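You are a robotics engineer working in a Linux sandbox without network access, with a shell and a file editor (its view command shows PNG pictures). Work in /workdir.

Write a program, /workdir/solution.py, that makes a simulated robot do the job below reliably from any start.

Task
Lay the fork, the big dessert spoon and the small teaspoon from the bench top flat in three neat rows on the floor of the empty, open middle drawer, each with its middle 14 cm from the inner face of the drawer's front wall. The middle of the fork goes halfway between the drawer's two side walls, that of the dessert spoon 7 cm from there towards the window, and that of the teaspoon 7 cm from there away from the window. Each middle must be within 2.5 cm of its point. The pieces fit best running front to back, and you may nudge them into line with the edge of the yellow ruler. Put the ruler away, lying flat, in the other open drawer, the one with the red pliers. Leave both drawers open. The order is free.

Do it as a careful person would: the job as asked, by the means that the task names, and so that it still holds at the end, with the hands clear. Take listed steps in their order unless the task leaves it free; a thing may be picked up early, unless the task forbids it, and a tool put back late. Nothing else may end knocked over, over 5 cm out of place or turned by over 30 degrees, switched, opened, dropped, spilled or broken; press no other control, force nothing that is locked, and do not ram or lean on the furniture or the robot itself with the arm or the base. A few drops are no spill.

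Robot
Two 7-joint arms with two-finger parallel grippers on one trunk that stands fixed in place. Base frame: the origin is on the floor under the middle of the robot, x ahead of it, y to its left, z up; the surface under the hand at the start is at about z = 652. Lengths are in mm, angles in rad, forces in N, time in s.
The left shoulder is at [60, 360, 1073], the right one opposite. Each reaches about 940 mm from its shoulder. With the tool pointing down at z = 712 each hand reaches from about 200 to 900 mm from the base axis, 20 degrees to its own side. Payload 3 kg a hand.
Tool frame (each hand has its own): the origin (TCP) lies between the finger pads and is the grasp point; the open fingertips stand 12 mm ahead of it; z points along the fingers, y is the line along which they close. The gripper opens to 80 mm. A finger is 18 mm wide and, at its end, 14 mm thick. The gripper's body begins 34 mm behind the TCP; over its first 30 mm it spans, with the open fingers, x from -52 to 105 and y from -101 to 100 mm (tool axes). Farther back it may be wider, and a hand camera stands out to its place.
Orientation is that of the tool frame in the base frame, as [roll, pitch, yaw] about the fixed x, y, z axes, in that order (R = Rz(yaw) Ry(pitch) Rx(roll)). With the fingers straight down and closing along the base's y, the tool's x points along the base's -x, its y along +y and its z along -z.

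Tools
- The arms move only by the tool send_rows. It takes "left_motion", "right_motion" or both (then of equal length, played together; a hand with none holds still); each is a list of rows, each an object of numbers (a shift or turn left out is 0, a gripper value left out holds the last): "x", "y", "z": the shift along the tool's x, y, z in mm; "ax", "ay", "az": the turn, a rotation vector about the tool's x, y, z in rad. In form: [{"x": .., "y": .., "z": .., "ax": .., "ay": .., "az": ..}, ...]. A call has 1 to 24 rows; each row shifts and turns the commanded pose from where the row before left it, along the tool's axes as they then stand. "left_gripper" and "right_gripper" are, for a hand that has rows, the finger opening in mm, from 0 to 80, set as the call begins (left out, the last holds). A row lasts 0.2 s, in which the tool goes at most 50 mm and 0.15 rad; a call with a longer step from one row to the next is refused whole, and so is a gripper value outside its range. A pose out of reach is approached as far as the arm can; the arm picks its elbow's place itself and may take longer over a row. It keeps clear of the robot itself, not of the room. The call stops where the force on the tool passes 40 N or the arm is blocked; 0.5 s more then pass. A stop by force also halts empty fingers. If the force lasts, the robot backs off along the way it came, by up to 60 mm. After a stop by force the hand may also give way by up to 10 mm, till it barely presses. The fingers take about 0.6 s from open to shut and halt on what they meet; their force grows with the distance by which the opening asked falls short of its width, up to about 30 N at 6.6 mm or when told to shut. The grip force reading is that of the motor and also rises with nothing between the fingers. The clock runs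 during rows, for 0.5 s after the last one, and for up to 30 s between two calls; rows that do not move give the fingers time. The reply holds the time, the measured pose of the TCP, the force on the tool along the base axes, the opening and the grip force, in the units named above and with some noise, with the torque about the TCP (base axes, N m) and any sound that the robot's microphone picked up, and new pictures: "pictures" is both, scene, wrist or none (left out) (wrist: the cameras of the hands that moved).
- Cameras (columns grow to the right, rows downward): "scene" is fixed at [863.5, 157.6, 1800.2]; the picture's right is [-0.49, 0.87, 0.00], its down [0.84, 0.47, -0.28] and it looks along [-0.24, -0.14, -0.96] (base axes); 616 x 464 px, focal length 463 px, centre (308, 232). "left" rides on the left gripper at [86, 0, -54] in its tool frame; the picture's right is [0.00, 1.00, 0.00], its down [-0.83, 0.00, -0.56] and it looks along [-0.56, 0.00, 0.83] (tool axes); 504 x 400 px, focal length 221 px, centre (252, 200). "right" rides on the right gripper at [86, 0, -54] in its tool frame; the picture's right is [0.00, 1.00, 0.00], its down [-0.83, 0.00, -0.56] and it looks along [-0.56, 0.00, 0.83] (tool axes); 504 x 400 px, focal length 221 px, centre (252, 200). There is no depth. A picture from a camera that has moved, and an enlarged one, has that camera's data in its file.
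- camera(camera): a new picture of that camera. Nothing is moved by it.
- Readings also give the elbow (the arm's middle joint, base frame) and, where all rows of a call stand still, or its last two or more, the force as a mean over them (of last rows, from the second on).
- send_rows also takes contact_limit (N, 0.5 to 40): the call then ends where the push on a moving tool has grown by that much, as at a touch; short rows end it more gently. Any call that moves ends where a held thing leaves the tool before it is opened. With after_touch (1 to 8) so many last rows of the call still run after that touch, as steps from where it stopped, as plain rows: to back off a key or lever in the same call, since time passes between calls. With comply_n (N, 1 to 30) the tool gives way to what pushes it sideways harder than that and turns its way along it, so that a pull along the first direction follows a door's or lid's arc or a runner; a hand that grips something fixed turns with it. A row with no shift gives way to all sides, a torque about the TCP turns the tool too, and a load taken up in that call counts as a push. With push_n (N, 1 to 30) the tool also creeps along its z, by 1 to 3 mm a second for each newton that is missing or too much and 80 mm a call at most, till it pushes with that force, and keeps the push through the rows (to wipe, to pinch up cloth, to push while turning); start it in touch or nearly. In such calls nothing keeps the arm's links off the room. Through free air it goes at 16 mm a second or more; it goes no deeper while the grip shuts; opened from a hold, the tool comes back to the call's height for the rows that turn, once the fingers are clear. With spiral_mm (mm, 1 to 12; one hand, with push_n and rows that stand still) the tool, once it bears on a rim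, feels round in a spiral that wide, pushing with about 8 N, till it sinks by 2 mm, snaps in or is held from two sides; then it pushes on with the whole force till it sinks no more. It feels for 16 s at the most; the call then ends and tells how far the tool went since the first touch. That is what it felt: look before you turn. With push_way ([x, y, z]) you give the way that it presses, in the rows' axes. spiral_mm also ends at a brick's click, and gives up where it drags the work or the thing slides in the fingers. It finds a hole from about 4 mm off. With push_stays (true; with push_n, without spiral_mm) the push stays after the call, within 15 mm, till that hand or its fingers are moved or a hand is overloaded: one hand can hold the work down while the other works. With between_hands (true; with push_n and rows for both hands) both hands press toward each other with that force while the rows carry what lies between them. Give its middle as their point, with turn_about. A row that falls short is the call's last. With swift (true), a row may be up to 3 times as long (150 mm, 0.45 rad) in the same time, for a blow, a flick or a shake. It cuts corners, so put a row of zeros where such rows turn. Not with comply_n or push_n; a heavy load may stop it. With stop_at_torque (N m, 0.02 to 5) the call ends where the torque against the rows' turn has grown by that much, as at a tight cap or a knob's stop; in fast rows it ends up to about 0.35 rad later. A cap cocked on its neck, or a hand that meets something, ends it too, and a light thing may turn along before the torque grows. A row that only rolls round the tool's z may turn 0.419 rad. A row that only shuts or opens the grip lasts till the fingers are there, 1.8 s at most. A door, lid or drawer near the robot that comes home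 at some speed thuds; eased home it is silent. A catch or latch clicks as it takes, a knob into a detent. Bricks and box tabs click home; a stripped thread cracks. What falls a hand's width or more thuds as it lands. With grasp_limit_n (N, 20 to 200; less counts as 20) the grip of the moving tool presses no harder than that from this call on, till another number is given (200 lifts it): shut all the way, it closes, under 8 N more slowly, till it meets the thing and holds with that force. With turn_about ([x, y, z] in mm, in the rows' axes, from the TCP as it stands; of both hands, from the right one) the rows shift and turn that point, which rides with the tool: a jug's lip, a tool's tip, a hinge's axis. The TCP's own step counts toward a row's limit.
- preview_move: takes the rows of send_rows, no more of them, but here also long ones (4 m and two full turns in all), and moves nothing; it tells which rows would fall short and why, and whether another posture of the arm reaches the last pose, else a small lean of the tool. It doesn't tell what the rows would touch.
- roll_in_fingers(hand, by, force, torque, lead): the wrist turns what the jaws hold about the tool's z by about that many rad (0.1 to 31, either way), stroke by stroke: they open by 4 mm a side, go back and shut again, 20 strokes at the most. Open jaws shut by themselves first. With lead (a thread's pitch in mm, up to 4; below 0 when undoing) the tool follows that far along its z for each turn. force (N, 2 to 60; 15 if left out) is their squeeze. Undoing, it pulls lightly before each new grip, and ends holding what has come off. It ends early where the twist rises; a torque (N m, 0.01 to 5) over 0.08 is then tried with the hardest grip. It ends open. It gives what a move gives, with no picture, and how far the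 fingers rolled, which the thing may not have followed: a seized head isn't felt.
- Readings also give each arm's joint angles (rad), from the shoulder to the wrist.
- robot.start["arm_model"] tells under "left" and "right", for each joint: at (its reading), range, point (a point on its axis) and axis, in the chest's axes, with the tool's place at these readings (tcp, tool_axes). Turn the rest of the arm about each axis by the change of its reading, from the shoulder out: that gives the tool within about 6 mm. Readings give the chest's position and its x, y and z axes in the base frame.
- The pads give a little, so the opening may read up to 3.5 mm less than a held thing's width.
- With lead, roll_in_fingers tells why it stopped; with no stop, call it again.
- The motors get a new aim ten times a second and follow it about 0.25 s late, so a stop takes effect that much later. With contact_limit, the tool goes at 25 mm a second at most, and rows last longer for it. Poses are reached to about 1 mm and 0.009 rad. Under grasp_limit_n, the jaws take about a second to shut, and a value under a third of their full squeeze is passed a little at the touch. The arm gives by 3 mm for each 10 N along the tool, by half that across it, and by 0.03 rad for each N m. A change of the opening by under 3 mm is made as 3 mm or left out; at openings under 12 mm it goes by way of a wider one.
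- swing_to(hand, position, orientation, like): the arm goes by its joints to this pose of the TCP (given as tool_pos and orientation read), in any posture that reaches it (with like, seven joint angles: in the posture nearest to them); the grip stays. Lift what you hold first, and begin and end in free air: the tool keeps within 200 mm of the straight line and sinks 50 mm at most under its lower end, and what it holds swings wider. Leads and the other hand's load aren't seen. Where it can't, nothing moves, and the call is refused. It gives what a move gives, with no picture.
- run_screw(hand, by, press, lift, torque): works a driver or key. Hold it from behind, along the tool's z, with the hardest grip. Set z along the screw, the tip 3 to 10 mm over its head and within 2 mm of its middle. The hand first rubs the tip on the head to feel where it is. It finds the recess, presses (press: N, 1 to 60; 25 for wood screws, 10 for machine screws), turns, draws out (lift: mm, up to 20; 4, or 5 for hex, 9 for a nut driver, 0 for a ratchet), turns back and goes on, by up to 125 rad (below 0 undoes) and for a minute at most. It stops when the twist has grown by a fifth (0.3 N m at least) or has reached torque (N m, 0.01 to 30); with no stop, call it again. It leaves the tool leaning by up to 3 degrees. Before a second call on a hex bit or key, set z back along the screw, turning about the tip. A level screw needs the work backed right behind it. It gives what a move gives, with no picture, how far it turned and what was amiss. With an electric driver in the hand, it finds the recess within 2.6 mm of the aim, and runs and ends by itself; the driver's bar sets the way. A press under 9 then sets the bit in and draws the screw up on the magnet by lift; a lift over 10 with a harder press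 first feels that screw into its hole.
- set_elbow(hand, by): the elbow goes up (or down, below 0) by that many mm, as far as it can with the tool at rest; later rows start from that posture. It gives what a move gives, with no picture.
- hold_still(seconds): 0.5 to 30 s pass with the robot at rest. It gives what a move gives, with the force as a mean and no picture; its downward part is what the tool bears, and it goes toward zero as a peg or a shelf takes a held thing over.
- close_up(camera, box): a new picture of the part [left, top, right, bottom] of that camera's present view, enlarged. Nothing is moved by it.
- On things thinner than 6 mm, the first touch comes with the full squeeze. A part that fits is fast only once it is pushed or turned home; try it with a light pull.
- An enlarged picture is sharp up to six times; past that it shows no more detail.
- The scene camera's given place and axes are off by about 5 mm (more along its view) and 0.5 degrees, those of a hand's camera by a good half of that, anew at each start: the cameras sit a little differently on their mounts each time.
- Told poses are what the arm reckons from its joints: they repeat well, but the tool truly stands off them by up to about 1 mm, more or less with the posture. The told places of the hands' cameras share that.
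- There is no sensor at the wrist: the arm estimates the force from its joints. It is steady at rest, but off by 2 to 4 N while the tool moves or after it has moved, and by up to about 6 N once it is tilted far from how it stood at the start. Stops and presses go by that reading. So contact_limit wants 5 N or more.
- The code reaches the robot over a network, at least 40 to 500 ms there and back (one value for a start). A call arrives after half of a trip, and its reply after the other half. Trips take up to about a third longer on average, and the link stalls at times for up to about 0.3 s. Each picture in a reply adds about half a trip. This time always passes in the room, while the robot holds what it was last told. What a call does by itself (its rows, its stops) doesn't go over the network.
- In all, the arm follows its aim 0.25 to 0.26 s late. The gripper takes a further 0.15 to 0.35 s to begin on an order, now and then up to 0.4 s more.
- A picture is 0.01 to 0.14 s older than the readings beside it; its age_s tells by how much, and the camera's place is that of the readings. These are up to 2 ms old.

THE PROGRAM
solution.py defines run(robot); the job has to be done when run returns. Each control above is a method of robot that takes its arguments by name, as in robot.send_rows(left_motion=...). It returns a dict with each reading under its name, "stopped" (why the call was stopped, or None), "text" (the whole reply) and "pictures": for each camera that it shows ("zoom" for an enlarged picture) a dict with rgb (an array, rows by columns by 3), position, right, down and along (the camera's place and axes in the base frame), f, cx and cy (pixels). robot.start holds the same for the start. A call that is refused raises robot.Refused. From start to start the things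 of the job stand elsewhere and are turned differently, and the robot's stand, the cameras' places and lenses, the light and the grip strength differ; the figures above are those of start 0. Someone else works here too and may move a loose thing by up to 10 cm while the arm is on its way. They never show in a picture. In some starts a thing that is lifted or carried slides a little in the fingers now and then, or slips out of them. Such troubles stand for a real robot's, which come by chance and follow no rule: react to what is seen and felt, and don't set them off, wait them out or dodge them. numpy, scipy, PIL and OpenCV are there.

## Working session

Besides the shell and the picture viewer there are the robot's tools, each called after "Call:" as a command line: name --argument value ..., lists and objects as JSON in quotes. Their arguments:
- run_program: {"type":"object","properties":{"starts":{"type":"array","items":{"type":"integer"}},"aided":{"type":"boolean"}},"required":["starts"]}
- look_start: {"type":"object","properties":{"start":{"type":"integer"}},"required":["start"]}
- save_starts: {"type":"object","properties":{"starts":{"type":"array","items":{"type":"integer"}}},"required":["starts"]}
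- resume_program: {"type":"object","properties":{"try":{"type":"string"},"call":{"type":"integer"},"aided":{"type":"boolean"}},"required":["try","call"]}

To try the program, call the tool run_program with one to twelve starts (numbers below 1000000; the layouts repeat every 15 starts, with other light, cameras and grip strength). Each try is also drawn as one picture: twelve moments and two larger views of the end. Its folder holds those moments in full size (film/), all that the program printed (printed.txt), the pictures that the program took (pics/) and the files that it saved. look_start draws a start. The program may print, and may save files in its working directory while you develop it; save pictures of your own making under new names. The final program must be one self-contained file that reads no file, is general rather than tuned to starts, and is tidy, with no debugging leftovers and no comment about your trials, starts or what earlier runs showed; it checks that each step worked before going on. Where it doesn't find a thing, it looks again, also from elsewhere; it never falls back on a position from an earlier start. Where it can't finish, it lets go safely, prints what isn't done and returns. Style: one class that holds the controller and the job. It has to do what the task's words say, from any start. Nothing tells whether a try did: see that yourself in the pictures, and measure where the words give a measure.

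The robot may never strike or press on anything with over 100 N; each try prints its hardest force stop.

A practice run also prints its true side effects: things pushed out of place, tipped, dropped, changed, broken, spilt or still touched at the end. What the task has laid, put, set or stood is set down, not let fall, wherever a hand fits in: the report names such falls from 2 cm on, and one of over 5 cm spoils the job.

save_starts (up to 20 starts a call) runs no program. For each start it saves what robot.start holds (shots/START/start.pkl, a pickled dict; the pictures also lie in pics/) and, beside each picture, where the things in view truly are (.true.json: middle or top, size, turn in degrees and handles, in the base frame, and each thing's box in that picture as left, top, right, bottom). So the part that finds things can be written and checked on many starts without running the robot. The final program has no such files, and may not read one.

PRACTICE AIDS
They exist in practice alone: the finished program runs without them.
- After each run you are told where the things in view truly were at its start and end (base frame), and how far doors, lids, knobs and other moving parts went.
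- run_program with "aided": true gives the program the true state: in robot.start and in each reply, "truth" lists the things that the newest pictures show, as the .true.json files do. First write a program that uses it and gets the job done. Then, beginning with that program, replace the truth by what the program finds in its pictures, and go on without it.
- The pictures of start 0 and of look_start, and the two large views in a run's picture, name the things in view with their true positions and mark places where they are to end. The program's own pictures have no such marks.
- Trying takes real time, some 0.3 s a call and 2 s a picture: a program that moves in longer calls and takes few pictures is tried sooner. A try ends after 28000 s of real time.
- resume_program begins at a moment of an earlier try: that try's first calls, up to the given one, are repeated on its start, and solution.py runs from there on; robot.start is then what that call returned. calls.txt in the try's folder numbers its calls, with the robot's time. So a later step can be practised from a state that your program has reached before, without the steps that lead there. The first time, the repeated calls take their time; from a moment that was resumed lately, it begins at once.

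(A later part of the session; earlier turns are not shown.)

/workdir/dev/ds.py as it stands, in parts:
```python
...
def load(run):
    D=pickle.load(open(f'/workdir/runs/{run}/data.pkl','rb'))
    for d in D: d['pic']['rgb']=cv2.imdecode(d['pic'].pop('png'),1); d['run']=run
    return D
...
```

```bash
cd /workdir && cat dev/ctl.py
```

```text
# ---------------------------------------------------------------- the hand

# A hand pose is (x, y, z, yaw, lean) of the TCP; a thing's pose is (x, y, z of its surface, yaw).
TIP = 12.3                                     # the TCP stands this high when the fingertips touch a surface
FINGER_OUT = 47                                # a fully open finger's middle stands this far from the TCP
SHOULDERS = {"left": np.array([60, 360, 1073]), "right": np.array([60, -360, 1073])}
WRIST_BACK, WRIST_SIDE, WRIST_REACH = 207, 88, 690
YAW_CENTRE, YAW_SPAN = {"left": -0.85, "right": 0.85}, 2.55
HAND_BODY = np.vstack([grid((-33, 33), (-101, -65, 65, 101), (-34, -100)), grid((-9, 9), (-14, 14), (-12,)),
                       grid((-52, 33, 57, 81, 105), (-30, 30), (-34, -100)), grid((-50, 50), (-50, 50), (-250,))])
UNDER_FINGERS = grid((-12, 12), (-55, 55), (TIP + 20,))
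QUARTER_ROLL = Rotation.from_euler("z", np.pi / 2).as_matrix()


def tool_axes(yaw, lean):
    """Fingers down, hand turned by yaw (0: camera on the robot's side), fingers leant away from the camera."""
    angles = np.stack(np.broadcast_arrays(yaw, -np.asarray(lean)), -1)
    return Rotation.from_euler("ZY", angles).as_matrix() * [-1, 1, -1]


def step_between(frame, other):
    """The shift and the turn that lead from one frame (TCP, axes) to another, in the first one's axes."""
    return np.r_[frame[1].T @ (other[0] - frame[0]), Rotation.from_matrix(frame[1].T @ other[1]).as_rotvec()]


def eased(rows, turn):
    """The shares of a way that are done after each row, for one that takes so many rows at full pace and this turn."""
    count = int(np.ceil(1.25 * max(rows, turn / 0.13, 0.1)))
    speed = np.minimum(1.0, 5 * np.minimum(np.arange(count) + 0.5, count - 0.5 - np.arange(count)) / count)
    return np.cumsum(speed) / speed.sum()


def in_reach(hand, poses):
    """Which hand poses the arm reaches with a bent elbow and room in its last joint."""
    fingers = tool_axes(poses[:, 3], poses[:, 4])[..., 2]
    arm = poses[:, :3] - WRIST_BACK * fingers - SHOULDERS[hand]
    along = (arm * fingers).sum(1)
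    across = np.linalg.norm(arm - along[:, None] * fingers, axis=1) - WRIST_SIDE
    return (np.hypot(along, across) < WRIST_REACH) & (np.abs(wrap(poses[:, 3] - YAW_CENTRE[hand])) < YAW_SPAN)


def hand_at(hand, place, along, turn, lean, ahead=0.0, aside=0.0):
    """The hand pose whose lowest fingertip edge is on the surface, at a point along a thing. Takes arrays too."""
    x, y, z, yaw = np.moveaxis(np.asarray(place, float), -1, 0)
    heading, ahead = wrap(yaw + turn, YAW_CENTRE[hand]), ahead - 5 * np.sin(lean)
    return np.stack(np.broadcast_arrays(
        x + along * np.cos(yaw) + ahead * np.cos(heading) - aside * np.sin(heading),
        y + along * np.sin(yaw) + ahead * np.sin(heading) + aside * np.cos(heading),
        z + TIP * np.cos(lean) + 9 * np.abs(np.sin(lean)), heading, lean), -1)


def raised(pose, by):
    return pose + np.array([0, 0, by, 0, 0])


def at_least(pose, height):
    return raised(pose, max(0.0, height - pose[2]))


def spots_along(shape, pitch):
    """Places along a thing, about its middle, at which a finger lies wholly beside it."""
    count = (shape.rim[-1, 0] - 10) // pitch
    return pitch * np.arange(-count, count + 1)


def box_gap(poses, half_length, half_width, points):
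    """For level boxes about the poses: the distance to the nearest of the points, below 0 for one inside."""
    if not len(points):
        return np.full(len(poses), np.inf)
    local = np.abs(turned(points - poses[:, None, :3], -poses[:, 3:4]))
    return np.maximum(local[..., 0] - np.reshape(half_length, (-1, 1)),
                      local[..., 1] - np.reshape(half_width, (-1, 1))).min(1)

# ---------------------------------------------------------------- the job


HANDS = {"fork": "left", "dessert spoon": "left", "teaspoon": "left", "ruler": "right"}
# Each thing's place in its hand's drawer: from the front wall, from the middle towards the window (left), and yaw.
PLACES = {"fork": (140, 0, 0), "dessert spoon": (140, 70, 0), "teaspoon": (140, -70, 0), "ruler": (138, 0, np.pi / 2)}
# Where along a thing it is best pinched, and between which limits the pinch is firm enough to carry it high.
GRIPS = {"fork": (-4, -48, 12), "dessert spoon": (0, -48, 22), "teaspoon": (0, -36, 14), "ruler": (0, -80, 80)}
SURVEY = [(520, 300, 1010, 0, -0.3), (600, 200, 990, 0, -0.6), (450, 220, 1060, 0, -0.2), (580, 360, 1060, 0, -0.5)]
CARRY, SLIDE = 32, 1.5                         # how high the fingertips go over a surface with a thing between them
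DEEP = 10                                      # how much further the fingers reach round an overhanging ruler
ON_EDGE = 35                                   # how far the overhanging ruler's middle stays on the bench
HANDOVER = (138, 0, 210, 1.75)                 # the ruler's pose over its drawer while it is passed between the hands
CLOSE_ENOUGH, TOLERANCE = 12, 20


class Job:
    """Lays the cutlery in its drawer with the left hand and puts the ruler away with the right one."""

    def __init__(self, robot):
        self.robot = robot
        self.readings = dict(robot.start)
        self.lenses = {}                       # a whole picture of each hand's camera
        self.camera_shift = {}
        self.bench = None                      # origin on its front edge, x to the back
        self.drawers = {}
        self.height_doubt = 8.0
        self.pliers = np.zeros((0, 3))
        self.things = {}                       # the poses of the things whose place is known now
        self.shapes = {}                       # the model that each thing fitted when it was last seen
        self.last_place = {}
        self.set_down = set()                  # the things that were last let go resting in their drawer
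        self.misses = dict.fromkeys(HANDS, 0)
        self.doubted = {}                      # where a thing was expected when a close look missed it
        self.taken_from = None                 # the hand pose in which the thing now held was taken
        self.face_down = False                 # whether the ruler has landed on its printed side after a slip
        self.turn_overs = 0

    # ------------------------------------------------------------ moving

    def frame(self, hand):
        return (np.array(self.readings[f"{hand}_tool_pos"], float),
                Rotation.from_euler("xyz", self.readings[f"{hand}_orientation"]).as_matrix())

    def pose(self, hand):
        tcp, axes = self.frame(hand)
        yaw = wrap(np.arctan2(-axes[0, 1], axes[1, 1]), YAW_CENTRE[hand])
        return np.array([*tcp, yaw, np.arctan2(turned(axes[:, 2], -yaw)[0], -axes[2, 2])])

    def width(self, hand):
        return self.readings[f"{hand}_gripper_width"]

    def send(self, hand, rows, opening=None, **options):
        if opening is not None:
            options[f"{hand}_gripper"] = float(opening)
        reply = self.robot.send_rows(**{f"{hand}_motion": rows}, **options)
        self.readings.update(reply)
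        return reply["stopped"]

    def follow(self, hand, frames, **options):
        """Take the hand through these frames (TCP, axes), one a row. Tells if it got to the last."""
        steps = [step_between(*pair) for pair in zip([self.frame(hand)] + frames, frames)]
        rows = [dict(zip(("x", "y", "z", "ax", "ay", "az"), map(float, step))) for step in steps]
        if any(self.send(hand, rows[first:first + 24], **options) for first in range(0, len(rows), 24)):
            return False
        miss = step_between(self.frame(hand), frames[-1])
        return np.linalg.norm(miss[:3]) < 6 and np.linalg.norm(miss[3:]) < 0.05

    def move(self, hand, *targets, pace=45.0, **options):
        """Go straight from one hand pose to the next, at most `pace` mm a row."""
        start, frames = self.pose(hand), []
        roll = step_between((start[:3], tool_axes(*start[3:])), self.frame(hand))[3:]
        for target in np.array(targets, float):
            target[3] = wrap(target[3], YAW_CENTRE[hand])
            way = target - start
            for share in eased(np.linalg.norm(way[:3]) / pace, np.hypot(*way[3:]) + np.linalg.norm(roll)):
                stage = start + share * way
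                frames.append((stage[:3], tool_axes(*stage[3:]) @ Rotation.from_rotvec((1 - share) * roll).as_matrix()))
            start, roll = target, np.zeros(3)
        return self.follow(hand, frames, **options)

    def steer(self, hand, point, wanted, pace=45.0, **options):
        """Go straight to a point and turn the shortest way to any tool axes."""
        tcp, axes = self.frame(hand)
        turn = step_between((tcp, axes), (point, wanted))[3:]
        shares = eased(np.linalg.norm(point - tcp) / pace, np.linalg.norm(turn))
        return self.follow(hand, [(tcp + share * (point - tcp), axes @ Rotation.from_rotvec(share * turn).as_matrix())
                                  for share in shares], **options)

    def travel(self, hand, target, **options):
        """Take the hand to a pose: over the top of the furniture if need be, and by feel low down in a drawer."""
        here, target, low = self.pose(hand), np.array(target, float), self.bench[2] - 30
        target[3] = wrap(target[3], YAW_CENTRE[hand])
        path = [at_least(target, min(here[2], low))]
        if self.room(np.linspace(here, path[0], 20), UNDER_FINGERS).min() < 5:
            path = [at_least(here, low + 110), at_least(target, low + 110), at_least(target, low)]
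        if not self.move(hand, *path, **options):
            return False
        return path[-1][2] < target[2] + 2 or self.move(hand, target, contact_limit=10)

    def set_jaws(self, hand, opening):
        self.send(hand, [{}] * 3, opening)

    def touch_down(self, hand, target, beyond=9.0):
        """Sink gently to a pose, or a little beyond, until something is felt. Tells how far over it that was."""
        self.move(hand, raised(target, 9), pace=5, contact_limit=8)
        for _ in range(3):
            before = self.pose(hand)[2]
            self.move(hand, raised(target, -beyond), pace=2, contact_limit=6)
            height = self.pose(hand)[2]
            if height < target[2] + 1.5 or before - height < 1:
                break
        return height - target[2]

    # ------------------------------------------------------------ planning

    def on_bench(self, pose):
        return pose[2] > self.bench[2] - 30

    def bench_pose(self, x, y, yaw=0.0):
        return np.array([*to_base(self.bench, [x, y, 0]), self.bench[3] + yaw])

    def goal(self, name):
        drawer, (x, y, yaw) = self.drawers[HANDS[name]], PLACES[name]
        return np.array([*to_base(drawer, [x, y, 0]), drawer[3] + yaw])

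    def handy_place(self, name):
        """A place on the bench from which a thing is easy to take: for the ruler, one where it overhangs."""
        return self.bench_pose(ON_EDGE if name == "ruler" else 110, to_local(self.bench, self.goal(name)[:3])[1])

    def room(self, poses, load=()):
        """How far the hand and its load (points in the tool frame) stay from the bench and the drawers."""
        shape = np.vstack([HAND_BODY, *load])
        points = poses[:, None, :3] + shape @ np.swapaxes(tool_axes(poses[:, 3], poses[:, 4]), 1, 2)
        inward, _, up = np.moveaxis(to_local(self.bench, points), -1, 0)
        # Only the load may go under the bench: the hand must always be free to rise.
        under = np.where(np.arange(len(shape)) < len(HAND_BODY), -np.inf, -up - BENCH_THICKNESS)
        in_drawers = []
        for drawer in self.drawers.values():
            x, y, z = np.moveaxis(to_local(drawer, points), -1, 0)
            in_drawers.append(np.minimum.reduce([np.maximum(z - WALL_HEIGHT, np.minimum(x, HALF_INSIDE - np.abs(y))),
                                                 np.maximum(z - PANEL_HEIGHT, x - PANEL_BACK), z]))
        return np.minimum(np.maximum.reduce([-inward, up, under]), np.max(in_drawers, axis=0)).min(1)

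    def neighbours(self, name, height):
        """Outline points of the other things that lie on the surface at this height."""
        points = np.vstack([self.pliers] + [to_base(pose, self.shapes[other].points)
                                            for other, pose in self.things.items() if other != name])
        return points[np.abs(points[:, 2] - height) < 60]

    def plan_grasp(self, name):
        """The best way to pinch a thing where it lies, clear of its neighbours and of the furniture, or None."""
        hand, thing, shape, ruler = HANDS[name], self.things[name], self.shapes[name], name == "ruler"
        (best, first, last), on_bench = GRIPS[name], self.on_bench(thing)
        gaps = np.array([(12, 12), (8, 8), (5, 5), (3, 3), (3, 9), (9, 3), (4, 22), (22, 4), (4, 40), (40, 4)])
        along, flip, skew, lean, which = grid(
            spots_along(shape, 4), (0, np.pi), (0,) if ruler else (0, -0.25, 0.25, -0.5, 0.5),
            (0, -0.17, 0.17, -0.3, 0.3, -0.45), range(len(gaps))).T
        left, right = gaps[which.astype(int)].T
        halves = np.interp(along + [[-6], [0], [6]], *shape.rim[1:-1, :2].T)
        half = halves.max(0)
        opening = 2 * (half + 9 * np.abs(np.sin(skew))) / np.cos(skew) + left + right
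        poses = hand_at(hand, thing, along, flip + skew, lean + shape.slope * np.cos(flip), aside=(left - right) / 2)
        rise = (shape.slope > 0) * np.maximum(0, np.interp(along, *shape.rim[1:-1, ::2].T) - DEEP - 2)
        facing, room = poses[:, 3] - self.bench[3], self.room(poses + np.outer(rise, [0, 0, 1, 0, 0]))
        inward = (to_local(self.bench, poses[:, :3])[:, 0] + 9 * np.abs(np.cos(facing))
                  + (opening / 2 + 14) * np.abs(np.sin(facing)))
        firm = (along >= first) & (along <= last)
        deep = (ruler and on_bench) & firm & (inward < -7) & (lean == 0) & (np.cos(facing) > 0)
        good = ((opening <= 80) & (np.ptp(halves, axis=0) < 2.5) & (room > 5) & (firm | (shape.slope == 0))
                & ((not on_bench) | deep | (inward > 10)) & in_reach(hand, poses) & in_reach(hand, raised(poses, 80)))
        cost = (np.abs(along - best) / (25 if ruler else 12) + 8 * np.abs(skew) + 12 * np.abs(lean)
                + 8 / np.minimum(left, right) + np.abs(left - right) / 12 + np.maximum(0, 14 - room) / 2
                + 1.0 * (np.cos(facing) < -0.05))
        if not ruler:
            cost += 1.5 * (flip > 0)
        elif on_bench:                         # it lies at the crowded end of the bench, so its hand keeps to the front
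            cost += np.maximum(0, inward - 120) / 12 - 30 * deep
        else:                                  # the camera points away from the other hand
            cost += 2.0 * (np.sin(facing) < -0.5)
        gap = np.zeros(len(cost))
        gap[good] = box_gap(poses[good], 9 + 15 * np.abs(lean[good]), opening[good] / 2 + 14,
                            self.neighbours(name, thing[2]))
        if gap.max() <= 1.5:
            return None
        k = np.where(gap > 1.5, cost + 12 / np.maximum(gap, 1.5), np.inf).argmin()
< truncated lines 261-397 >
...sight > (0.7 if on_bench else 0.55) and score > max(enough, 0.73 * (model.slope > 0)):
                        found.append((score - enough, pose, model))
            options.append([(0.0, None, None)] + sorted(found, key=lambda option: -option[0])[:5])
            if known is not None and not elsewhere:
                _, sight = match_poses([layer(view, self.shapes[name].cue, 0, mask)], self.shapes[name], known[None])
                if sight[0] > 0.7:
                    del self.things[name]
        for name, (_, pose, model) in zip(names, best_assignment(options)):
            if pose is not None:
                pose, model = self.propped(pose, model) if model.slope else (pose, model)
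                self.things[name] = self.last_place[name] = pose
                self.shapes[name] = model
                if name == "ruler" and name in self.set_down and self.misses[name] and self.turn_overs < 2:
                    self.face_down = not shows_scale(view, pose)

    def propped(self, pose, model):
        """A leaning ruler's pose and model, with the slope worked out from its foot and the edge that it rests on."""
        foot, reach = np.array([*to_base(pose, [model.rim[0, 0], 0, 0]), pose[3]]), np.arange(20, 310)
        line = to_base(foot, np.outer(reach, [1, 0, 0]))
        x, y, _ = to_local(self.drawers["right"], line).T
        edges = {FLOOR_UNDER_BENCH: to_local(self.bench, line)[:, 0] > 0, PANEL_HEIGHT: x < PANEL_BACK,
                 WALL_HEIGHT: np.abs(y) > HALF_INSIDE}
        for height, beyond in edges.items():
            slope = np.arctan2(height, reach[beyond.argmax()])
            if beyond.any() and abs(slope - model.slope) < 0.18:
                model = thing_model("ruler", slope)
                return np.array([*to_base(foot, [-model.rim[0, 0], 0, 0]), pose[3]]), model
        return pose, model

    def stations(self, name):
        """From where to look for a thing, as (on the bench?, hand pose), the likeliest first."""
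        drawer, last = self.drawers[HANDS[name]], self.last_place.get(name, self.handy_place(name))
        y = to_local(self.bench, last[:3])[1]
        over_bench = [(True, [*to_base(self.bench, [x, y + aside, z]), self.bench[3], lean]) for x, aside, z, lean in
                      [(80, 0, 240, -0.1), (130, 0, 290, -0.2), (100, 170, 240, -0.1), (100, -170, 240, -0.1)]]
        over_drawer = [(False, [*to_base(drawer, spot), drawer[3], lean]) for *spot, lean in
                       [(190, 0, 270, -0.45), (110, 0, 230, -0.2), (150, 70, 250, -0.25), (150, -70, 250, -0.25)]]
        # Every fourth miss, the other surface comes first, in case the thing was mistaken for something else.
        bench_first = self.on_bench(last) != (self.misses[name] % 4 == 3)
        near, far = (over_bench, over_drawer) if bench_first else (over_drawer, over_bench)
        first = near.pop(self.misses[name] // 2 % len(near))
        return [first, far[0]] + near + far[1:]

    def find(self, name):
        """Make sure that a thing's place is known, looking from one station after another."""
        for on_bench, station in self.stations(name):
            if name not in self.things:
                self.look(HANDS[name], on_bench, station)
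        return name in self.things

    def still_there(self, name):
        """From just over a thing: check that it lies where it was seen, and mend its pose if it shows well."""
        hand, expected = HANDS[name], self.things[name]
        view = make_view(*self.picture(hand), self.camera_shift[hand])
        mask, _ = self.surface(view, hand, self.on_bench(expected))
        pose, score, gain = track(view, mask, self.shapes[name], expected)
        if score > 0.42:
            self.things[name] = pose
        # Glare, shade or a neighbour can spoil the close view, so less will do in a drawer or after a vain miss.
        again = name in self.doubted and coincide(self.doubted.pop(name), expected, 15)
        if score > 0.15 if again or not self.on_bench(expected) else score > 0.42 and gain < 0.03:
            return True
        self.doubted[name] = expected
        return False

    # ------------------------------------------------------------ picking and laying

    def approach(self, name, grasp):
        """Bring the fingers just over a thing, opened for it. Gives the grasp as mended there, or None."""
        hand, over = HANDS[name], raised(grasp.pose, max(CARRY, grasp.lift))
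        if self.on_bench(grasp.place):
            arrived = self.move(hand, raised(over, 40), over, opening=80)
        else:
            arrived = self.travel(hand, over, opening=80)
        grasp = self.plan_grasp(name) if arrived and self.still_there(name) else None
        if grasp is None:
            return None
        arrived = self.travel(hand, raised(grasp.pose, max(CARRY, grasp.lift)), pace=10, opening=grasp.opening)
        return grasp if arrived else None

    def holds(self, hand, grasp):
        return self.width(hand) > max(1.5, grasp.width - 5.5)

    def pick(self, name, grasp):
        """Pinch a thing from just over it and lift it a little. Tells whether it came along."""
        hand = HANDS[name]
        over = self.touch_down(hand, raised(grasp.pose, grasp.rise), beyond=0 if grasp.rise else 9)
        if over > self.height_doubt:
            return False
        self.set_jaws(hand, 0)
        self.set_down.discard(name)
        if not self.holds(hand, grasp) or self.width(hand) > grasp.width + 5:
            self.set_jaws(hand, grasp.opening)
            return False
        self.taken_from = self.pose(hand)
        if not grasp.rise and self.height_doubt > abs(over):
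            for pose in (self.bench, grasp.place, *self.drawers.values(), *self.things.values()):
                pose[2] += over
            self.height_doubt = 3.0
        return self.move(hand, raised(self.taken_from, grasp.lift - grasp.rise), pace=15) and self.holds(hand, grasp)

    def carry(self, name, grasp, place):
        """Take the held thing to just over a place, low, and turned while it is still over the bench."""
        hand, (x, y, _) = HANDS[name], to_local(self.bench, place[:3])
        if not self.on_bench(grasp.place):
            target = hand_at(hand, place, *grasp.grip)
            return self.move(hand, raised(target, grasp.lift), raised(target, CARRY)) and self.holds(hand, grasp)
        if self.on_bench(place):
            y = to_local(self.bench, grasp.place[:3])[1]
            moves = [[self.bench_pose(x, y, grasp.place[3] - self.bench[3]), place]]
        else:
            yaw = place[3] - self.bench[3]
            moves = [[self.bench_pose(60, y, yaw)], [self.bench_pose(x, y, yaw), place]]
        for stops in moves:
            arrived = self.move(hand, *raised(hand_at(hand, stops, *grasp.grip), grasp.lift))
            if not (arrived and self.holds(hand, grasp)):
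                return False
        return True

    def lay(self, name, grasp):
        """Lay the held thing in its drawer if this grasp is good for that, else on the bench for a better one."""
        hand = HANDS[name]
        from_bench = self.on_bench(grasp.place)
        place = self.plan_set_down(name, grasp, self.goal(name)) if grasp.firm or not from_bench else None
        if place is None and from_bench:
            place = self.plan_set_down(name, grasp, self.handy_place(name))
        if place is None:
            return False
        arrived = self.carry(name, grasp, place)
        if to_local(self.bench, self.pose(hand)[:3])[0] < -60 or arrived:
            self.last_place[name] = place
        if not arrived:
            return False
        target = hand_at(hand, place, *grasp.grip)
        if grasp.lift > SLIDE and self.touch_down(hand, target) > 15:
            return False
        if not self.holds(hand, grasp):
            return False
        if not self.on_bench(place):
            self.set_down.add(name)
        self.let_go(hand)
        return True

    def let_go(self, hand):
        """Take the fingertips' weight off the surface and open them just enough."""
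        self.move(hand, raised(self.pose(hand), 1))
        self.set_jaws(hand, min(80, self.width(hand) + 14))
        self.taken_from = None

    def put_back(self, hand):
        """Set down what the hand still holds where it came from or, failing that, on whatever is below."""
        origin, self.taken_from = self.taken_from, None
        if origin is None:
            return
        self.set_jaws(hand, 0)
        if self.width(hand) < 1.5:
            return
        if not self.travel(hand, raised(origin, CARRY + DEEP)):
            origin = raised(self.pose(hand), self.drawers[hand][2] - self.pose(hand)[2])
        self.touch_down(hand, origin, 2)
        self.let_go(hand)

    def drag(self, name):
        """Press lightly on a thing that can't be pinched where it lies, and draw it along."""
        hand, plan = HANDS[name], self.plan_drag(name)
        if plan is None or not self.travel(hand, raised(plan.start, CARRY), opening=plan.opening):
            return False
        over = self.touch_down(hand, plan.start)
        if over > 20:
            return False
        down = tool_axes(*plan.start[3:]).T @ [0, 0, -1]
        self.set_down.discard(name)
        return self.move(hand, raised(plan.start + plan.way, over), pace=8, push_n=5, push_way=down.tolist())

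    def ruler_held_at(self, grasp, x, y, z, yaw, lean=0.0):
        """The right hand's pose with the pinched ruler at this place over its drawer."""
        drawer, (along, flip, _) = self.drawers["right"], grasp.grip
        yaw += drawer[3] + np.pi * (np.cos(yaw + drawer[3] - grasp.place[3]) < 0)
        return hand_at("right", [*to_base(drawer, [x, y, z]), yaw], along, flip, lean)

    def deepen(self, grasp):
        """Rest the pinched ruler with one end up on the side wall, and take it deeper between the fingers."""
        rest, over_floor = (self.ruler_held_at(grasp, 138, y, 37, np.pi / 2, 0.25) for y in (56, 10))
        if not self.move("right", raised(over_floor, 8), raised(rest, 8), rest, pace=20):
            return False
        self.set_jaws("right", grasp.opening)
        self.move("right", raised(rest, -DEEP))
        self.set_jaws("right", 0)
        return self.holds("right", grasp)

    def roll_over(self, grasp, end, level):
        """Raise the ruler to the waiting left hand, which takes it by one end, rolls it and hands it back."""
        held = raised(self.ruler_held_at(grasp, *HANDOVER), -DEEP)
        if not (self.move("right", held) and self.steer("left", end, level @ QUARTER_ROLL)):
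            return False
        self.set_jaws("left", 0)
        if self.width("left") < 1:
            return False
        self.set_jaws("right", 80)
        if self.steer("left", end, level) and self.steer("left", end, level @ QUARTER_ROLL.T):
            self.face_down, self.turn_overs = False, self.turn_overs + 1
        self.set_jaws("right", 0)
        return self.holds("right", grasp)

    def turn_over(self, grasp):
        """Lay the ruler printed side up again, with the left hand's help."""
        drawer = self.drawers["right"]
        high = np.array([*to_base(drawer, HANDOVER[:3]), drawer[3] + HANDOVER[3]])
        end, waiting, above = to_base(high, [(141, 0, 1.5), (220, 0, 1.5), (220, 0, 60)])
        level = tool_axes(high[3], -np.pi / 2)
        ready = all(self.steer("left", point, level @ QUARTER_ROLL, opening=80) for point in (above, waiting))
        grasp = self.approach("ruler", grasp) if ready else None
        worked = (grasp is not None and self.pick("ruler", grasp) and self.deepen(grasp)
                  and self.roll_over(grasp, end, level))
        self.set_jaws("left", 80)
        self.steer("left", waiting, self.frame("left")[1])
        worked = worked and self.lay("ruler", grasp)
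        self.put_back("right")
        self.steer("left", above, level)
        self.park("left")
        return worked

    def handle(self, name):
        """Bring a thing one step nearer to its place. It has to be looked for anew afterwards."""
        hand, grasp = HANDS[name], self.plan_grasp(name)
        try:
            if grasp is None:
                worked = self.drag(name)
            elif name == "ruler" and self.face_down and name in self.set_down:
                worked = self.turn_over(grasp)
            else:
                grasp = self.approach(name, grasp)
                worked = grasp is not None and self.pick(name, grasp) and self.lay(name, grasp)
        except self.robot.Refused:
            worked = False
        self.misses[name] += not worked
        del self.things[name]
        self.put_back(hand)
        self.move(hand, raised(self.pose(hand), 60))

    def is_done(self, name, within):
        if name not in self.things or name not in self.set_down or self.on_bench(self.things[name]):
            return False
        miss = self.things[name] - self.goal(name)
        if name == "ruler":
            return not self.face_down
        return np.hypot(*miss[:2]) < within and abs(np.sin(miss[3])) < within / 120

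    def put_away(self, names):
        """Handle these things, those astray in the drawer first, until each is seen to lie in its place."""
        def turn(name):
            known = name in self.things
            return (tries[name] // 4, known, known and self.plan_grasp(name) is None,
                    known and self.on_bench(self.things[name]))

        tries = dict.fromkeys(names, 0)
        self.things = {name: pose for name, pose in self.things.items() if name not in names}
        while waiting := [name for name in names if tries[name] < 12 and not self.is_done(name, CLOSE_ENOUGH)]:
            name = min(waiting, key=turn)
            if name in self.things:
                tries[name] += 1
                self.handle(name)
            if not self.find(name):
                tries[name] += 6

    def park(self, hand):
        drawer = self.drawers[hand]
        self.travel(hand, [*to_base(drawer, [130, 80 if hand == "left" else -40, 350]), drawer[3], 0], opening=80)

    def run(self):
        try:
            if not self.survey():
                print("Nothing is done: the two open drawers, one of them with the pliers, were not found.")
                return
            self.park("right")
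            for names in (CUTLERY, ["ruler"], CUTLERY):        # the last round checks that the rows still hold
                self.put_away(names)
                self.park(HANDS[names[0]])
        except self.robot.Refused as refusal:
            print("Stopped, as the robot refused a call:", refusal)
        for name in HANDS:
            if name not in self.things:
                print(f"Not done: the {name} was not found.")
            elif not self.is_done(name, TOLERANCE):
                print(f"Not done: the {name} is not properly set down in its place.")


def run(robot):
    Job(robot).run()
```

```bash
cd /workdir && sed -n 258,400p dev/ctl.py
```

```text
        if gap.max() <= 1.5:
            return None
        k = np.where(gap > 1.5, cost + 12 / np.maximum(gap, 1.5), np.inf).argmin()
        return SimpleNamespace(
            place=thing.copy(), grip=(along[k], flip[k], lean[k]), pose=poses[k], opening=opening[k], width=2 * half[k],
            rise=-DEEP if deep[k] else rise[k], firm=deep[k] if ruler else firm[k],
            lift=SLIDE if ruler and on_bench and not deep[k] else CARRY + (shape.slope > 0) * shape.rim[-1, 2])

    def plan_set_down(self, name, grasp, goal):
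        """The place nearest to the goal at which there is room for the held thing and the hand, or None."""
        hand, steps = HANDS[name], np.array([0, -3, 3, -6, 6, -10, 10, -15, 15, -22, 22, -32, 32, -45, 45, -65, 65])
        table = grid(steps[steps >= 0] if self.on_bench(goal) else steps, steps, (0,),
                     (0, np.pi, grasp.place[3] - goal[3]))
        places = np.column_stack([to_base(goal, table[:, :3]), goal[3] + table[:, 3]])
        poses, start = hand_at(hand, places, *grasp.grip), hand_at(hand, grasp.place, *grasp.grip[:2], grasp.pose[4])
        outline = to_base(grasp.place, self.shapes[name].points[::3])
        load = (outline - raised(start, grasp.rise)[:3]) @ tool_axes(*start[3:])
        ways = raised(np.linspace(start, poses, 8), max(CARRY, grasp.lift))
        room = self.room(ways.reshape(-1, 5), load).reshape(8, -1)
        others, (length, half) = self.neighbours(name, goal[2]), RIMS[name][:, :2].max(0)
        good = ((self.room(raised(poses, CARRY), load) > 10) & (self.room(poses) > 8) & in_reach(hand, poses)
                & (box_gap(places, length, half, others) > 4) & (box_gap(poses, 9, grasp.width / 2 + 21, others) > 2)
                & (self.on_bench(grasp.place) | (room.min(0) > np.minimum(room[0], 7) - 1)))
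        cost = (np.hypot(table[:, 0], table[:, 1]) + 100 * np.abs(np.sin(table[:, 3]))
                + (np.abs(poses[:, 3] - start[3]) if name == "ruler" else 1 - np.cos(table[:, 3])))
        return places[np.where(good, cost, np.inf).argmin()] if good.any() else None

    def plan_drag(self, name):
        """How the closed fingertips, or one of the open ones, can drag a thing towards open ground, or None."""
        hand, thing, shape = HANDS[name], self.things[name], self.shapes[name]
        others, (length, half) = self.neighbours(name, thing[2]), shape.rim[:, :2].max(0)
        wish = ((self.handy_place(name) if self.on_bench(thing) else self.goal(name)) - thing)[:2].clip(-90, 90)
        along, turn, lean, aside = grid(spots_along(shape, 8), np.arange(24) * np.pi / 12,
                                        0.15 * np.arange(-6, 3), (0, -FINGER_OUT, FINGER_OUT)).T
        line = thing + (name == "ruler") * np.r_[9 * wish / max(np.linalg.norm(wish), 1), 0, 0]
        poses = hand_at(hand, line, along, turn, lean, 9 * np.sign(lean) * np.cos(lean) - 7 * np.sin(lean), aside)
        # What slopes is pressed near its low end, with an idle finger further down the slope.
        room, best = self.room(poses), -0.7 * length * (shape.slope > 0)
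        good = np.flatnonzero((room > 3) & in_reach(hand, poses) & in_reach(hand, raised(poses, 80))
                              & (shape.slope * (along + 0.4 * length) <= 0) & (shape.slope * aside * np.sin(turn) >= 0))
        good = good[box_gap(poses[good], 12, 14 + 40 * (aside[good] != 0), others) > 2]
        cost = (np.abs(along - best) / 25 + 6 * np.abs(lean) + np.maximum(0, 14 - room) / 2 + 1.0 * (aside != 0)
                + np.abs(wrap(poses[:, 3] - self.bench[3])) / 2)
        plans = []
        for way in np.pad(grid(*[(1, 0.7, 0.4, 0)] * 2) * wish, ((0, 0), (0, 3))):
            fits = good[(self.room(poses[good] + way) > 6) & in_reach(hand, poses[good] + way)]
            if len(fits) and np.linalg.norm(way) > 8:
                k, crowded = fits[cost[fits].argmin()], box_gap((thing + way[:4])[None], length, half, others)[0] < 0
                plans.append(SimpleNamespace(
                    start=raised(poses[k], np.interp(along[k], *shape.rim[1:-1, ::2].T)), way=way,
                    opening=80.0 * (aside[k] != 0), cost=cost[k] + np.linalg.norm(wish - way[:2]) / 8 + 5 * crowded))
        return min(plans, key=lambda plan: plan.cost, default=None)

    # ------------------------------------------------------------ looking

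    def picture(self, hand, region=None):
        """A picture from the hand's camera, enlarged to the given points if there are any, and the hand's state."""
        tcp, axes = self.frame(hand)
        if region is None:
            self.lenses[hand] = self.robot.camera(camera=hand)["pictures"][hand]
            return self.lenses[hand], tcp, axes, self.width(hand)
        lens = self.lenses[hand]
        whole = np.array(lens["rgb"].shape[1::-1])
        seen = ((region - tcp) @ axes - CAMERA_PLACE) @ CAMERA_AXES.T
        pixels = ([lens["cx"], lens["cy"]] + lens["f"] * seen[:, :2] / np.maximum(seen[:, 2:], 1)).clip(0, whole)
        size = whole * np.clip((np.ptp(pixels, axis=0) / whole).max(), 0.4, 1)
        corner = ((pixels.min(0) + pixels.max(0) - size) / 2).clip(0, whole - size)
        box = [int(round(value)) for value in (*corner, *(corner + size))]
        return self.robot.close_up(camera=hand, box=box)["pictures"]["zoom"], tcp, axes, self.width(hand)

    def survey(self):
        """Find the bench's edge and both drawers, from more stations if the first ones leave a doubt."""
        shots = {hand: [] for hand in SHOULDERS}
        for stations in (SURVEY[:2], SURVEY[2:]):
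            for station in stations:
                for hand, side in (("right", -1), ("left", 1)):
                    self.move(hand, np.multiply(station, [1, side, 1, 1, 1]), opening=80)
                    shots[hand].append(self.picture(hand))
            if self.fit_room(shots):
                return True
        return False

    def fit_room(self, shots):
        views = {}
        for hand, taken in shots.items():
            shift, score = camera_offset([make_view(*shot, np.zeros(3)) for shot in taken])
            self.camera_shift[hand] = shift * (score > 0.4)
            views[hand] = [make_view(*shot, self.camera_shift[hand]) for shot in taken]
        starts = grid(np.arange(480, 800, 4), [0], [BENCH_HEIGHT], np.arange(-0.3, 0.31, 0.01))
        self.bench, score = fit_furniture(views["left"] + views["right"], BENCH_MODEL, starts, (3, 0, 4, 0.005))
        scores = [score]
        for hand, side in (("right", -1), ("left", 1)):
            starts = grid(np.arange(-400, -150, 5), side * np.arange(0, 461, 5), [-FLOOR_UNDER_BENCH])
            starts = np.column_stack([to_base(self.bench, starts), np.full(len(starts), self.bench[3])])
            self.drawers[hand], score = fit_furniture(views[hand], DRAWER_MODEL, starts, (3, 3, 0, 0))
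            scores.append(score)
        return min(scores) > 0.42 and any([self.find_pliers(view) for view in views["right"]])

    def find_pliers(self, view):
        """Note where the pliers lie, by their red handles and the jaws that may stand out at either end."""
        drawer = self.drawers["right"]
        pixels = np.argwhere(view.red & (floor_mask(view, self.bench, drawer) > 0))[:, ::-1]
        if len(pixels) < 100:
            return False
        handles = on_plane(view, pixels[::len(pixels) // 50], drawer[2] + 10)
        lengthwise = np.linalg.svd(handles - handles.mean(0))[2][0]
        self.pliers = np.vstack([handles + reach * lengthwise for reach in (-65, 0, 65)])
        return True

    def surface(self, view, hand, on_bench):
        """Where in a view the hand's things may show, on the bench or in its drawer, and that surface's height."""
        if on_bench:
            return bench_mask(view, self.bench), self.bench[2]
        drawer = self.drawers[hand]
        return floor_mask(view, self.bench, drawer) if hand == "left" else front_mask(view, self.bench), drawer[2]

    def look(self, hand, on_bench, station):
        """Look down on the bench or into the hand's drawer, and bring the hand's things there up to date."""
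        nearer = np.linspace(station, [*(SHOULDERS[hand][:2] + [450, 0]), *station[2:]], 40)
        self.travel(hand, nearer[in_reach(hand, nearer).argmax()], opening=80)
        floor = to_base(self.drawers[hand], grid((-10, 400), (-210, 210), (0,)))
        view = make_view(*self.picture(hand, None if on_bench or hand == "right" else floor), self.camera_shift[hand])
        mask, height = self.surface(view, hand, on_bench)
        if hand == "right" and not on_bench:
            self.find_pliers(view)

        def allowed(poses):
            inward = to_local(self.bench, poses[:, :3])[:, 0]
            return (inward > -10) & (inward < 300) if on_bench else inward < 100

        names, options = [name for name in HANDS if HANDS[name] == hand], []
        for name in names:
            known, found = self.things.get(name), []
            elsewhere = known is not None and self.on_bench(known) != on_bench
            for model in MODELS[name][:1 if on_bench else None]:
                shown = view.clear if model.rim[-1, 2] > FLOOR_UNDER_BENCH else mask
                for score, sight, pose in sightings(view, shown, model, height, allowed):
                    likely = not on_bench or (known is not None and coincide(known, pose, 15))
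                    enough = 0.8 if elsewhere else 0.45 if likely and not model.slope else 0.56
                    if sight > (0.7 if on_bench else 0.55) and score > max(enough, 0.73 * (model.slope > 0)):
                        found.append((score - enough, pose, model))
            options.append([(0.0, None, None)] + sorted(found, key=lambda option: -option[0])[:5])
            if known is not None and not elsewhere:
```

```bash
cd /workdir && cat dev/aid2.py; cat dev/res.py; cat dev/mkres.py; cat dev/lg.sh; grep -n -B12 -A6 STOP runs/030_start40/log.txt | cut -c1-220 | head -120
```

```text
import pickle, traceback, time
np.set_printoptions(precision=2, suppress=True, linewidth=220)
class Tap:
    def __init__(s, r): s.r=r; s.start=r.start; s.Refused=r.Refused; s.T={}; s.seen=[]; s.upd(r.start)
    def upd(s,rep):
        if rep.get('truth'):
            s.seen=[t['name'] for t in rep['truth']]
            for t in rep['truth']: s.T[t['name']]=t
        return rep
    def __getattr__(s,k): return lambda **kw: s.upd(getattr(s.r,k)(**kw))
def fmt(x):
    if isinstance(x,SimpleNamespace): return {k:fmt(v) for k,v in vars(x).items()}
    if isinstance(x,(float,np.floating,np.ndarray)): return np.round(np.asarray(x,float),2).tolist()
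    if isinstance(x,np.bool_): return bool(x)
    if isinstance(x,(tuple,list)): return [fmt(v) for v in x]
    if isinstance(x,dict): return {k:fmt(v) for k,v in x.items()}
    return x
class Dev(Job):
    def __init__(s,r):
        super().__init__(Tap(r)); s.data=[]; s.label='survey'; s.log=open('log.txt','w')
        G=globals()
        for fn in ('track','camera_offset','fit_furniture','shows_scale'):
            def w(*a,_f=G[fn],_n=fn):
                o=_f(*a); s.note('   ',_n,o); return o
            G[fn]=w
        def ba(options,_f=G['best_assignment']):
            s.note('    options',[[o[0] for o in opt[1:3]] for opt in options]); return _f(options)
        G['best_assignment']=ba
        for m in ('approach','pick','plan_set_down','plan_drag','carry','lay','drag','touch_down','still_there','fit_room','turn_over','deepen'):
            def w(*a,_f=getattr(s,m),_m=m,**k):
                o=_f(*a,**k); s.note(" ",_m,o,*( [s.width(HANDS[a[0]])] if _m in('pick','carry') else [])); return o
            setattr(s,m,w)
    def note(s,*a): print(f"{s.readings['t']:.0f}",*[fmt(x) for x in a],file=s.log,flush=True)
    def send(s,hand,rows,opening=None,**o):
        st=super().send(hand,rows,opening,**o)
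        if st and 'changed by' not in st: s.note('  STOP',st[:100],s.pose(hand))
        return st
    def move(s,hand,*t,**o):
        ok=super().move(hand,*t,**o)
        if not ok and 'contact_limit' not in o: s.note('  MISS',s.pose(hand),np.array(t[-1]),'')
        return ok
    def steer(s,hand,*t,**o):
        ok=super().steer(hand,*t,**o); s.note('  steer',ok,s.frame(hand)[0],s.readings[hand+'_joint angles'],s.readings[hand+'_elbow'],s.width('left'),s.width('right'),s.readings['left_contact_force']); return ok
    def picture(s,hand,region=None):
        out=super().picture(hand,region); p=dict(out[0]); p['png']=cv2.imencode('.png',p.pop('rgb'))[1]
        s.data.append(dict(label=s.label,cam=hand,pic=p,truth=dict(s.robot.T),seen=list(s.robot.seen),pose={hand:out[1:]},shift=s.camera_shift.get(hand),bench=None if s.bench is None else s.bench.copy(),drawers={k:v.copy() for k,v in s.drawers.items()},t=s.readings['t'],things={k:v.copy() for k,v in s.things.items()}))
        return out
    def err(s,n):
        t=s.robot.T.get(n)
        if n not in s.things: return f'{n}: unknown'+(f" true {t['centre']}" if t and n in s.robot.seen else '')
        p=s.things[n]
        if t is None or n not in s.robot.seen: return f'{n}: {p.round(2)}'
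        tp=np.array([*t['centre'],np.radians(t['yaw'])]); e=to_local(tp,p[:3]); dy=np.degrees(wrap(2*(p[3]-tp[3]))/2 if n=='ruler' else wrap(p[3]-tp[3]))
        return f"{n}: {p.round(2)} {s.shapes[n].slope or ''} err {e[0]:.0f} {e[1]:.0f} {dy:.0f}d t{t['tilt']}"+(' BAD' if np.hypot(*e[:2])>9 or abs(dy)>5 or abs(e[2]-s.shapes[n].points[:,2].mean())>20 else '')
    def look(s,hand,on_bench,station):
        s.label='look'; super().look(hand,on_bench,station); s.note('  look',len(s.data)-1,'bench' if on_bench else 'drawer',*[s.err(n)+' |' for n in HANDS if HANDS[n]==hand])
    def still_there(s,n):
        s.label='look'; o=super().still_there(n); s.note('  low',len(s.data)-1,s.err(n)); return o
    def handle(s,n): s.note('=====',n); super().handle(n)
    def put_back(s,h):
        if s.taken_from is not None: s.note('  PUT_BACK',s.width(h))
        super().put_back(h)
def run(robot):
    j=Dev(robot)
    try: j.run()
    except Exception: j.note(traceback.format_exc()); print(traceback.format_exc()[-600:])
    pickle.dump(j.data,open('data.pkl','wb'))

# resume harness: state from an earlier run's data.pkl
RES=__RES__
def run(robot):
    j=Dev(robot)
    try:
        j.readings.update(j.robot.hold_still(seconds=0.5))
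        j.bench=np.array(RES['bench']); j.drawers={k:np.array(v) for k,v in RES['drawers'].items()}
        j.camera_shift={k:np.array(v) for k,v in RES['shift'].items()}; j.height_doubt=3.0
        for h in ('left','right'): j.lenses[h]=j.robot.camera(camera=h)['pictures'][h]
        for n in RES['set_down']: j.set_down.add(n); j.things[n]=j.last_place[n]=j.goal(n)
        j.shapes={n:MODELS[n][0] for n in HANDS}
        exec(RES["code"],dict(globals(),j=j))
        for n in HANDS:
            if n in j.last_place and n not in RES['set_down'] and not j.is_done(n,TOLERANCE): print('not done',n)
    except Exception: j.note(traceback.format_exc()); print(traceback.format_exc()[-600:])
    pickle.dump(j.data,open('data.pkl','wb'))
import sys,pickle
run,set_down,code=sys.argv[1],sys.argv[2],sys.argv[3]
D=pickle.load(open(f'/workdir/runs/{run}/data.pkl','rb')); d=D[-1]
sh={x['cam']:x['shift'].tolist() for x in D if x['shift'] is not None}
R=dict(bench=d['bench'].tolist(),drawers={k:v.tolist() for k,v in d['drawers'].items()},shift=sh,set_down=[x for x in set_down.split(',') if x],code=code)
src=''.join(open('/workdir/dev/'+f).read() for f in('vis.py','ctl.py','aid2.py'))+open('/workdir/dev/res.py').read().replace('__RES__',repr(R))
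open('/workdir/solution.py','w').write(src)
#!/bin/sh
# compact log: lg.sh run [name-filter]
grep -v -e options -e "  track" -e still_there /workdir/runs/$1/log.txt | sed -e 's/stopped in row//; s/the commanded pose is now the measured//' -e "s/'//g" -e 's/  */ /g' | python3 -c "
import sys,re
n='$2'
for l in sys.stdin:
    l=l.rstrip()
    if ' look ' in l and n:
        h,r=re.match(r'(.*? look \d+ \w+) (.*)',l).groups(); l=h+' '+'|'.join(p for p in r.split('|') if n in p or 'BAD' in p or 'unknown true' in p)
    print(l[:230])"
211-556   look 64 drawer fork: unknown true [446.0, 133.0, 661.0] | dessert spoon: [521.72 214.8  652.    -0.05]  err -0 -0 0d t0 | teaspoon: [521.83  79.11 652.    -0.02]  err 1 2 -1d t0 |
212-560     options [[], [], []]
213-560   look 65 bench fork: unknown true [446.0, 133.0, 661.0] | dessert spoon: [521.72 214.8  652.    -0.05]  err -0 -0 0d t0 | teaspoon: [521.83  79.11 652.    -0.02]  err 1 2 -1d t0 |
214-563     options [[0.21, 0.2], [0.36, 0.3], [0.26, 0.26]]
215-563   look 66 drawer fork: unknown true [446.0, 133.0, 661.0] | dessert spoon: [519.78 214.81 652.    -0.06]  err -2 -0 -0d t0 | teaspoon: [521.61  76.47 652.     0.  ]  err 1 -1 0d t0 |
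216-566     options [[0.19, 0.19], [0.28, 0.27], [0.29, 0.07]]
217-566   look 67 drawer fork: unknown true [446.0, 133.0, 661.0] | dessert spoon: [519.61 215.99 652.    -0.04]  err -2 1 1d t0 | teaspoon: [517.58  76.49 652.    -0.03]  err -3 -1 -2d t0 |
218-568     options [[0.14, 0.09], [0.22], [0.24, 0.08]]
219-568   look 68 drawer fork: [511.87 220.74 652.    -3.02]  err -72 83 -95d t99 BAD | dessert spoon: [521.91 215.14 652.    -0.06]  err -0 0 -0d t0 | teaspoon: [517.9   76.73 652.    -0.02]  err -3 -0 -1d t0 |
220-568 ===== fork
221-568   plan_drag {'start': [503.14, 249.54, 669.81, 1.17, 0.15], 'way': [10.55, -73.14, 0.0, 0.0, 0.0], 'opening': 80.0, 'cost': 4.35}
222-582   touch_down -4.21
223:584   STOP stopped in row 7 (left hand): the force on the tool passed its limit at 40 N (the readings are from  [509.2, 217.1, 665.6, 1.17, 0.15]
224-584   MISS [509.2, 217.1, 665.6, 1.17, 0.15] [513.68, 176.4, 665.6, 1.17, 0.15] 
225-584   drag False
226-589     options [[], [], []]
227-589   look 69 bench fork: unknown true [446.0, 133.0, 661.0] | dessert spoon: [521.91 215.14 652.    -0.06]  err -3 27 2d t17 BAD | teaspoon: [517.9   76.73 652.    -0.02]  err -3 -0 -1d t0 |
228-592     options [[0.14, 0.14], [0.3, 0.29], [0.22, 0.09]]
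229-592   look 70 drawer fork: unknown true [446.0, 133.0, 661.0] | dessert spoon: [521.73 189.68 652.    -0.13]  err -1 2 -3d t17 | teaspoon: [520.65  79.21 652.     0.  ]  err -0 2 0d t0 |
```

```bash
cd /workdir && cat dev/ds.py; cat dev/tp.py | head -60; python - <<'E'
import pickle,cv2,numpy as np
D=pickle.load(open('runs/030_start40/data.pkl','rb'))
ims=[]
for i in (8,66,67,68):
    im=cv2.imdecode(D[i]['pic']['png'],1)[...,::-1]
    print(i,im.shape,D[i]['truth']['fork'])
    ims.append(cv2.resize(im,(756,600)))
cv2.imwrite('/tmp/s.png',np.vstack([np.hstack(ims[:2]),np.hstack(ims[2:])]))
E
```

```text
import pickle, cv2, numpy as np, glob
def load(run):
    D=pickle.load(open(f'/workdir/runs/{run}/data.pkl','rb'))
    for d in D: d['pic']['rgb']=cv2.imdecode(d['pic'].pop('png'),1); d['run']=run
    return D
def sheet(ims,out,cols=3,labels=None,scale=1):
    ims=[cv2.resize(np.ascontiguousarray(i),None,fx=scale,fy=scale,interpolation=cv2.INTER_AREA if scale<1 else cv2.INTER_CUBIC) if scale!=1 else np.ascontiguousarray(i).copy() for i in ims]
    ims=[cv2.cvtColor(i,cv2.COLOR_GRAY2RGB) if i.ndim==2 else i for i in ims]
    h=max(i.shape[0] for i in ims);w=max(i.shape[1] for i in ims)
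    M=np.zeros((h*((len(ims)+cols-1)//cols),w*min(cols,len(ims)),3),np.uint8)
    for k,i in enumerate(ims):
        if labels: cv2.putText(i,str(labels[k]),(3,12),0,0.42,(0,255,0),1)
        M[h*(k//cols):h*(k//cols)+i.shape[0],w*(k%cols):w*(k%cols)+i.shape[1]]=i
    cv2.imwrite(out,M[...,::-1])
def shots(i):
    import json
    s=pickle.load(open(f'/workdir/shots/{i}/start.pkl','rb')); T={}
    for c in('scene','left','right'):
        for t in json.load(open(f'/workdir/shots/{i}/pics/000_{c}.true.json'))['things']: T[t['name']]=t
    return [dict(label='start',cam=c,pic=s['pictures'][c],truth=T,run=f's{i}',pose={h:(np.array(s[h+'_tool_pos']),None,80) for h in('left','right')}) for c in('left','right','scene')]
exec(open('vis.py').read()); exec(open('ctl.py').read())
from ds import *
np.set_printoptions(precision=2,suppress=True,linewidth=200)
D=load('027_start21'); d=D[7]
cv2.imwrite('/tmp/sheet.png',cv2.resize(d['pic']['rgb'],None,fx=1.4,fy=1.4)[...,::-1])
j=Job(SimpleNamespace(start={})); j.bench=d['bench']; j.drawers=d['drawers']
v=make_view(d['pic'],*d['pose']['right'],d['shift']); j.find_pliers(v); print(j.pliers.min(0),j.pliers.max(0),j.drawers['right'],j.bench)
j.shapes={n:MODELS[n][0] for n in HANDS}
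for x in (18,25,32,40,50,60,80,100,110):
    row=[]
    for y in (-25,0,25):
        j.things={'ruler':np.array([*to_base(j.drawers['right'],[x,y,0]),np.pi/2])}
        g=j.plan_grasp('ruler'); p=j.plan_drag('ruler')
        row.append(('G' if g else '-')+(f' {p.start} {p.way[:2]} {p.opening}' if p else ' None'))
    print(x,*row,sep=' | ')
8 (400, 504, 3) {'name': 'fork', 'centre': [446.0, 133.0, 661.0], 'size': [195.0, 25.0, 22.0], 'yaw': -78.0, 'tilt': 99, 'foot_top_z': [642.0, 680.0], 'handles': [[436.0, 159.0, 660.0]]}
66 (400, 504, 3) {'name': 'fork', 'centre': [446.0, 133.0, 661.0], 'size': [195.0, 25.0, 22.0], 'yaw': -78.0, 'tilt': 99, 'foot_top_z': [642.0, 680.0], 'handles': [[437.0, 159.0, 660.0]]}
67 (400, 504, 3) {'name': 'fork', 'centre': [446.0, 133.0, 661.0], 'size': [195.0, 25.0, 22.0], 'yaw': -78.0, 'tilt': 99, 'foot_top_z': [642.0, 680.0], 'handles': [[437.0, 159.0, 660.0]]}
68 (400, 504, 3) {'name': 'fork', 'centre': [446.0, 133.0, 661.0], 'size': [195.0, 25.0, 22.0], 'yaw': -78.0, 'tilt': 99, 'foot_top_z': [642.0, 680.0], 'handles': [[437.0, 159.0, 660.0]]}
```

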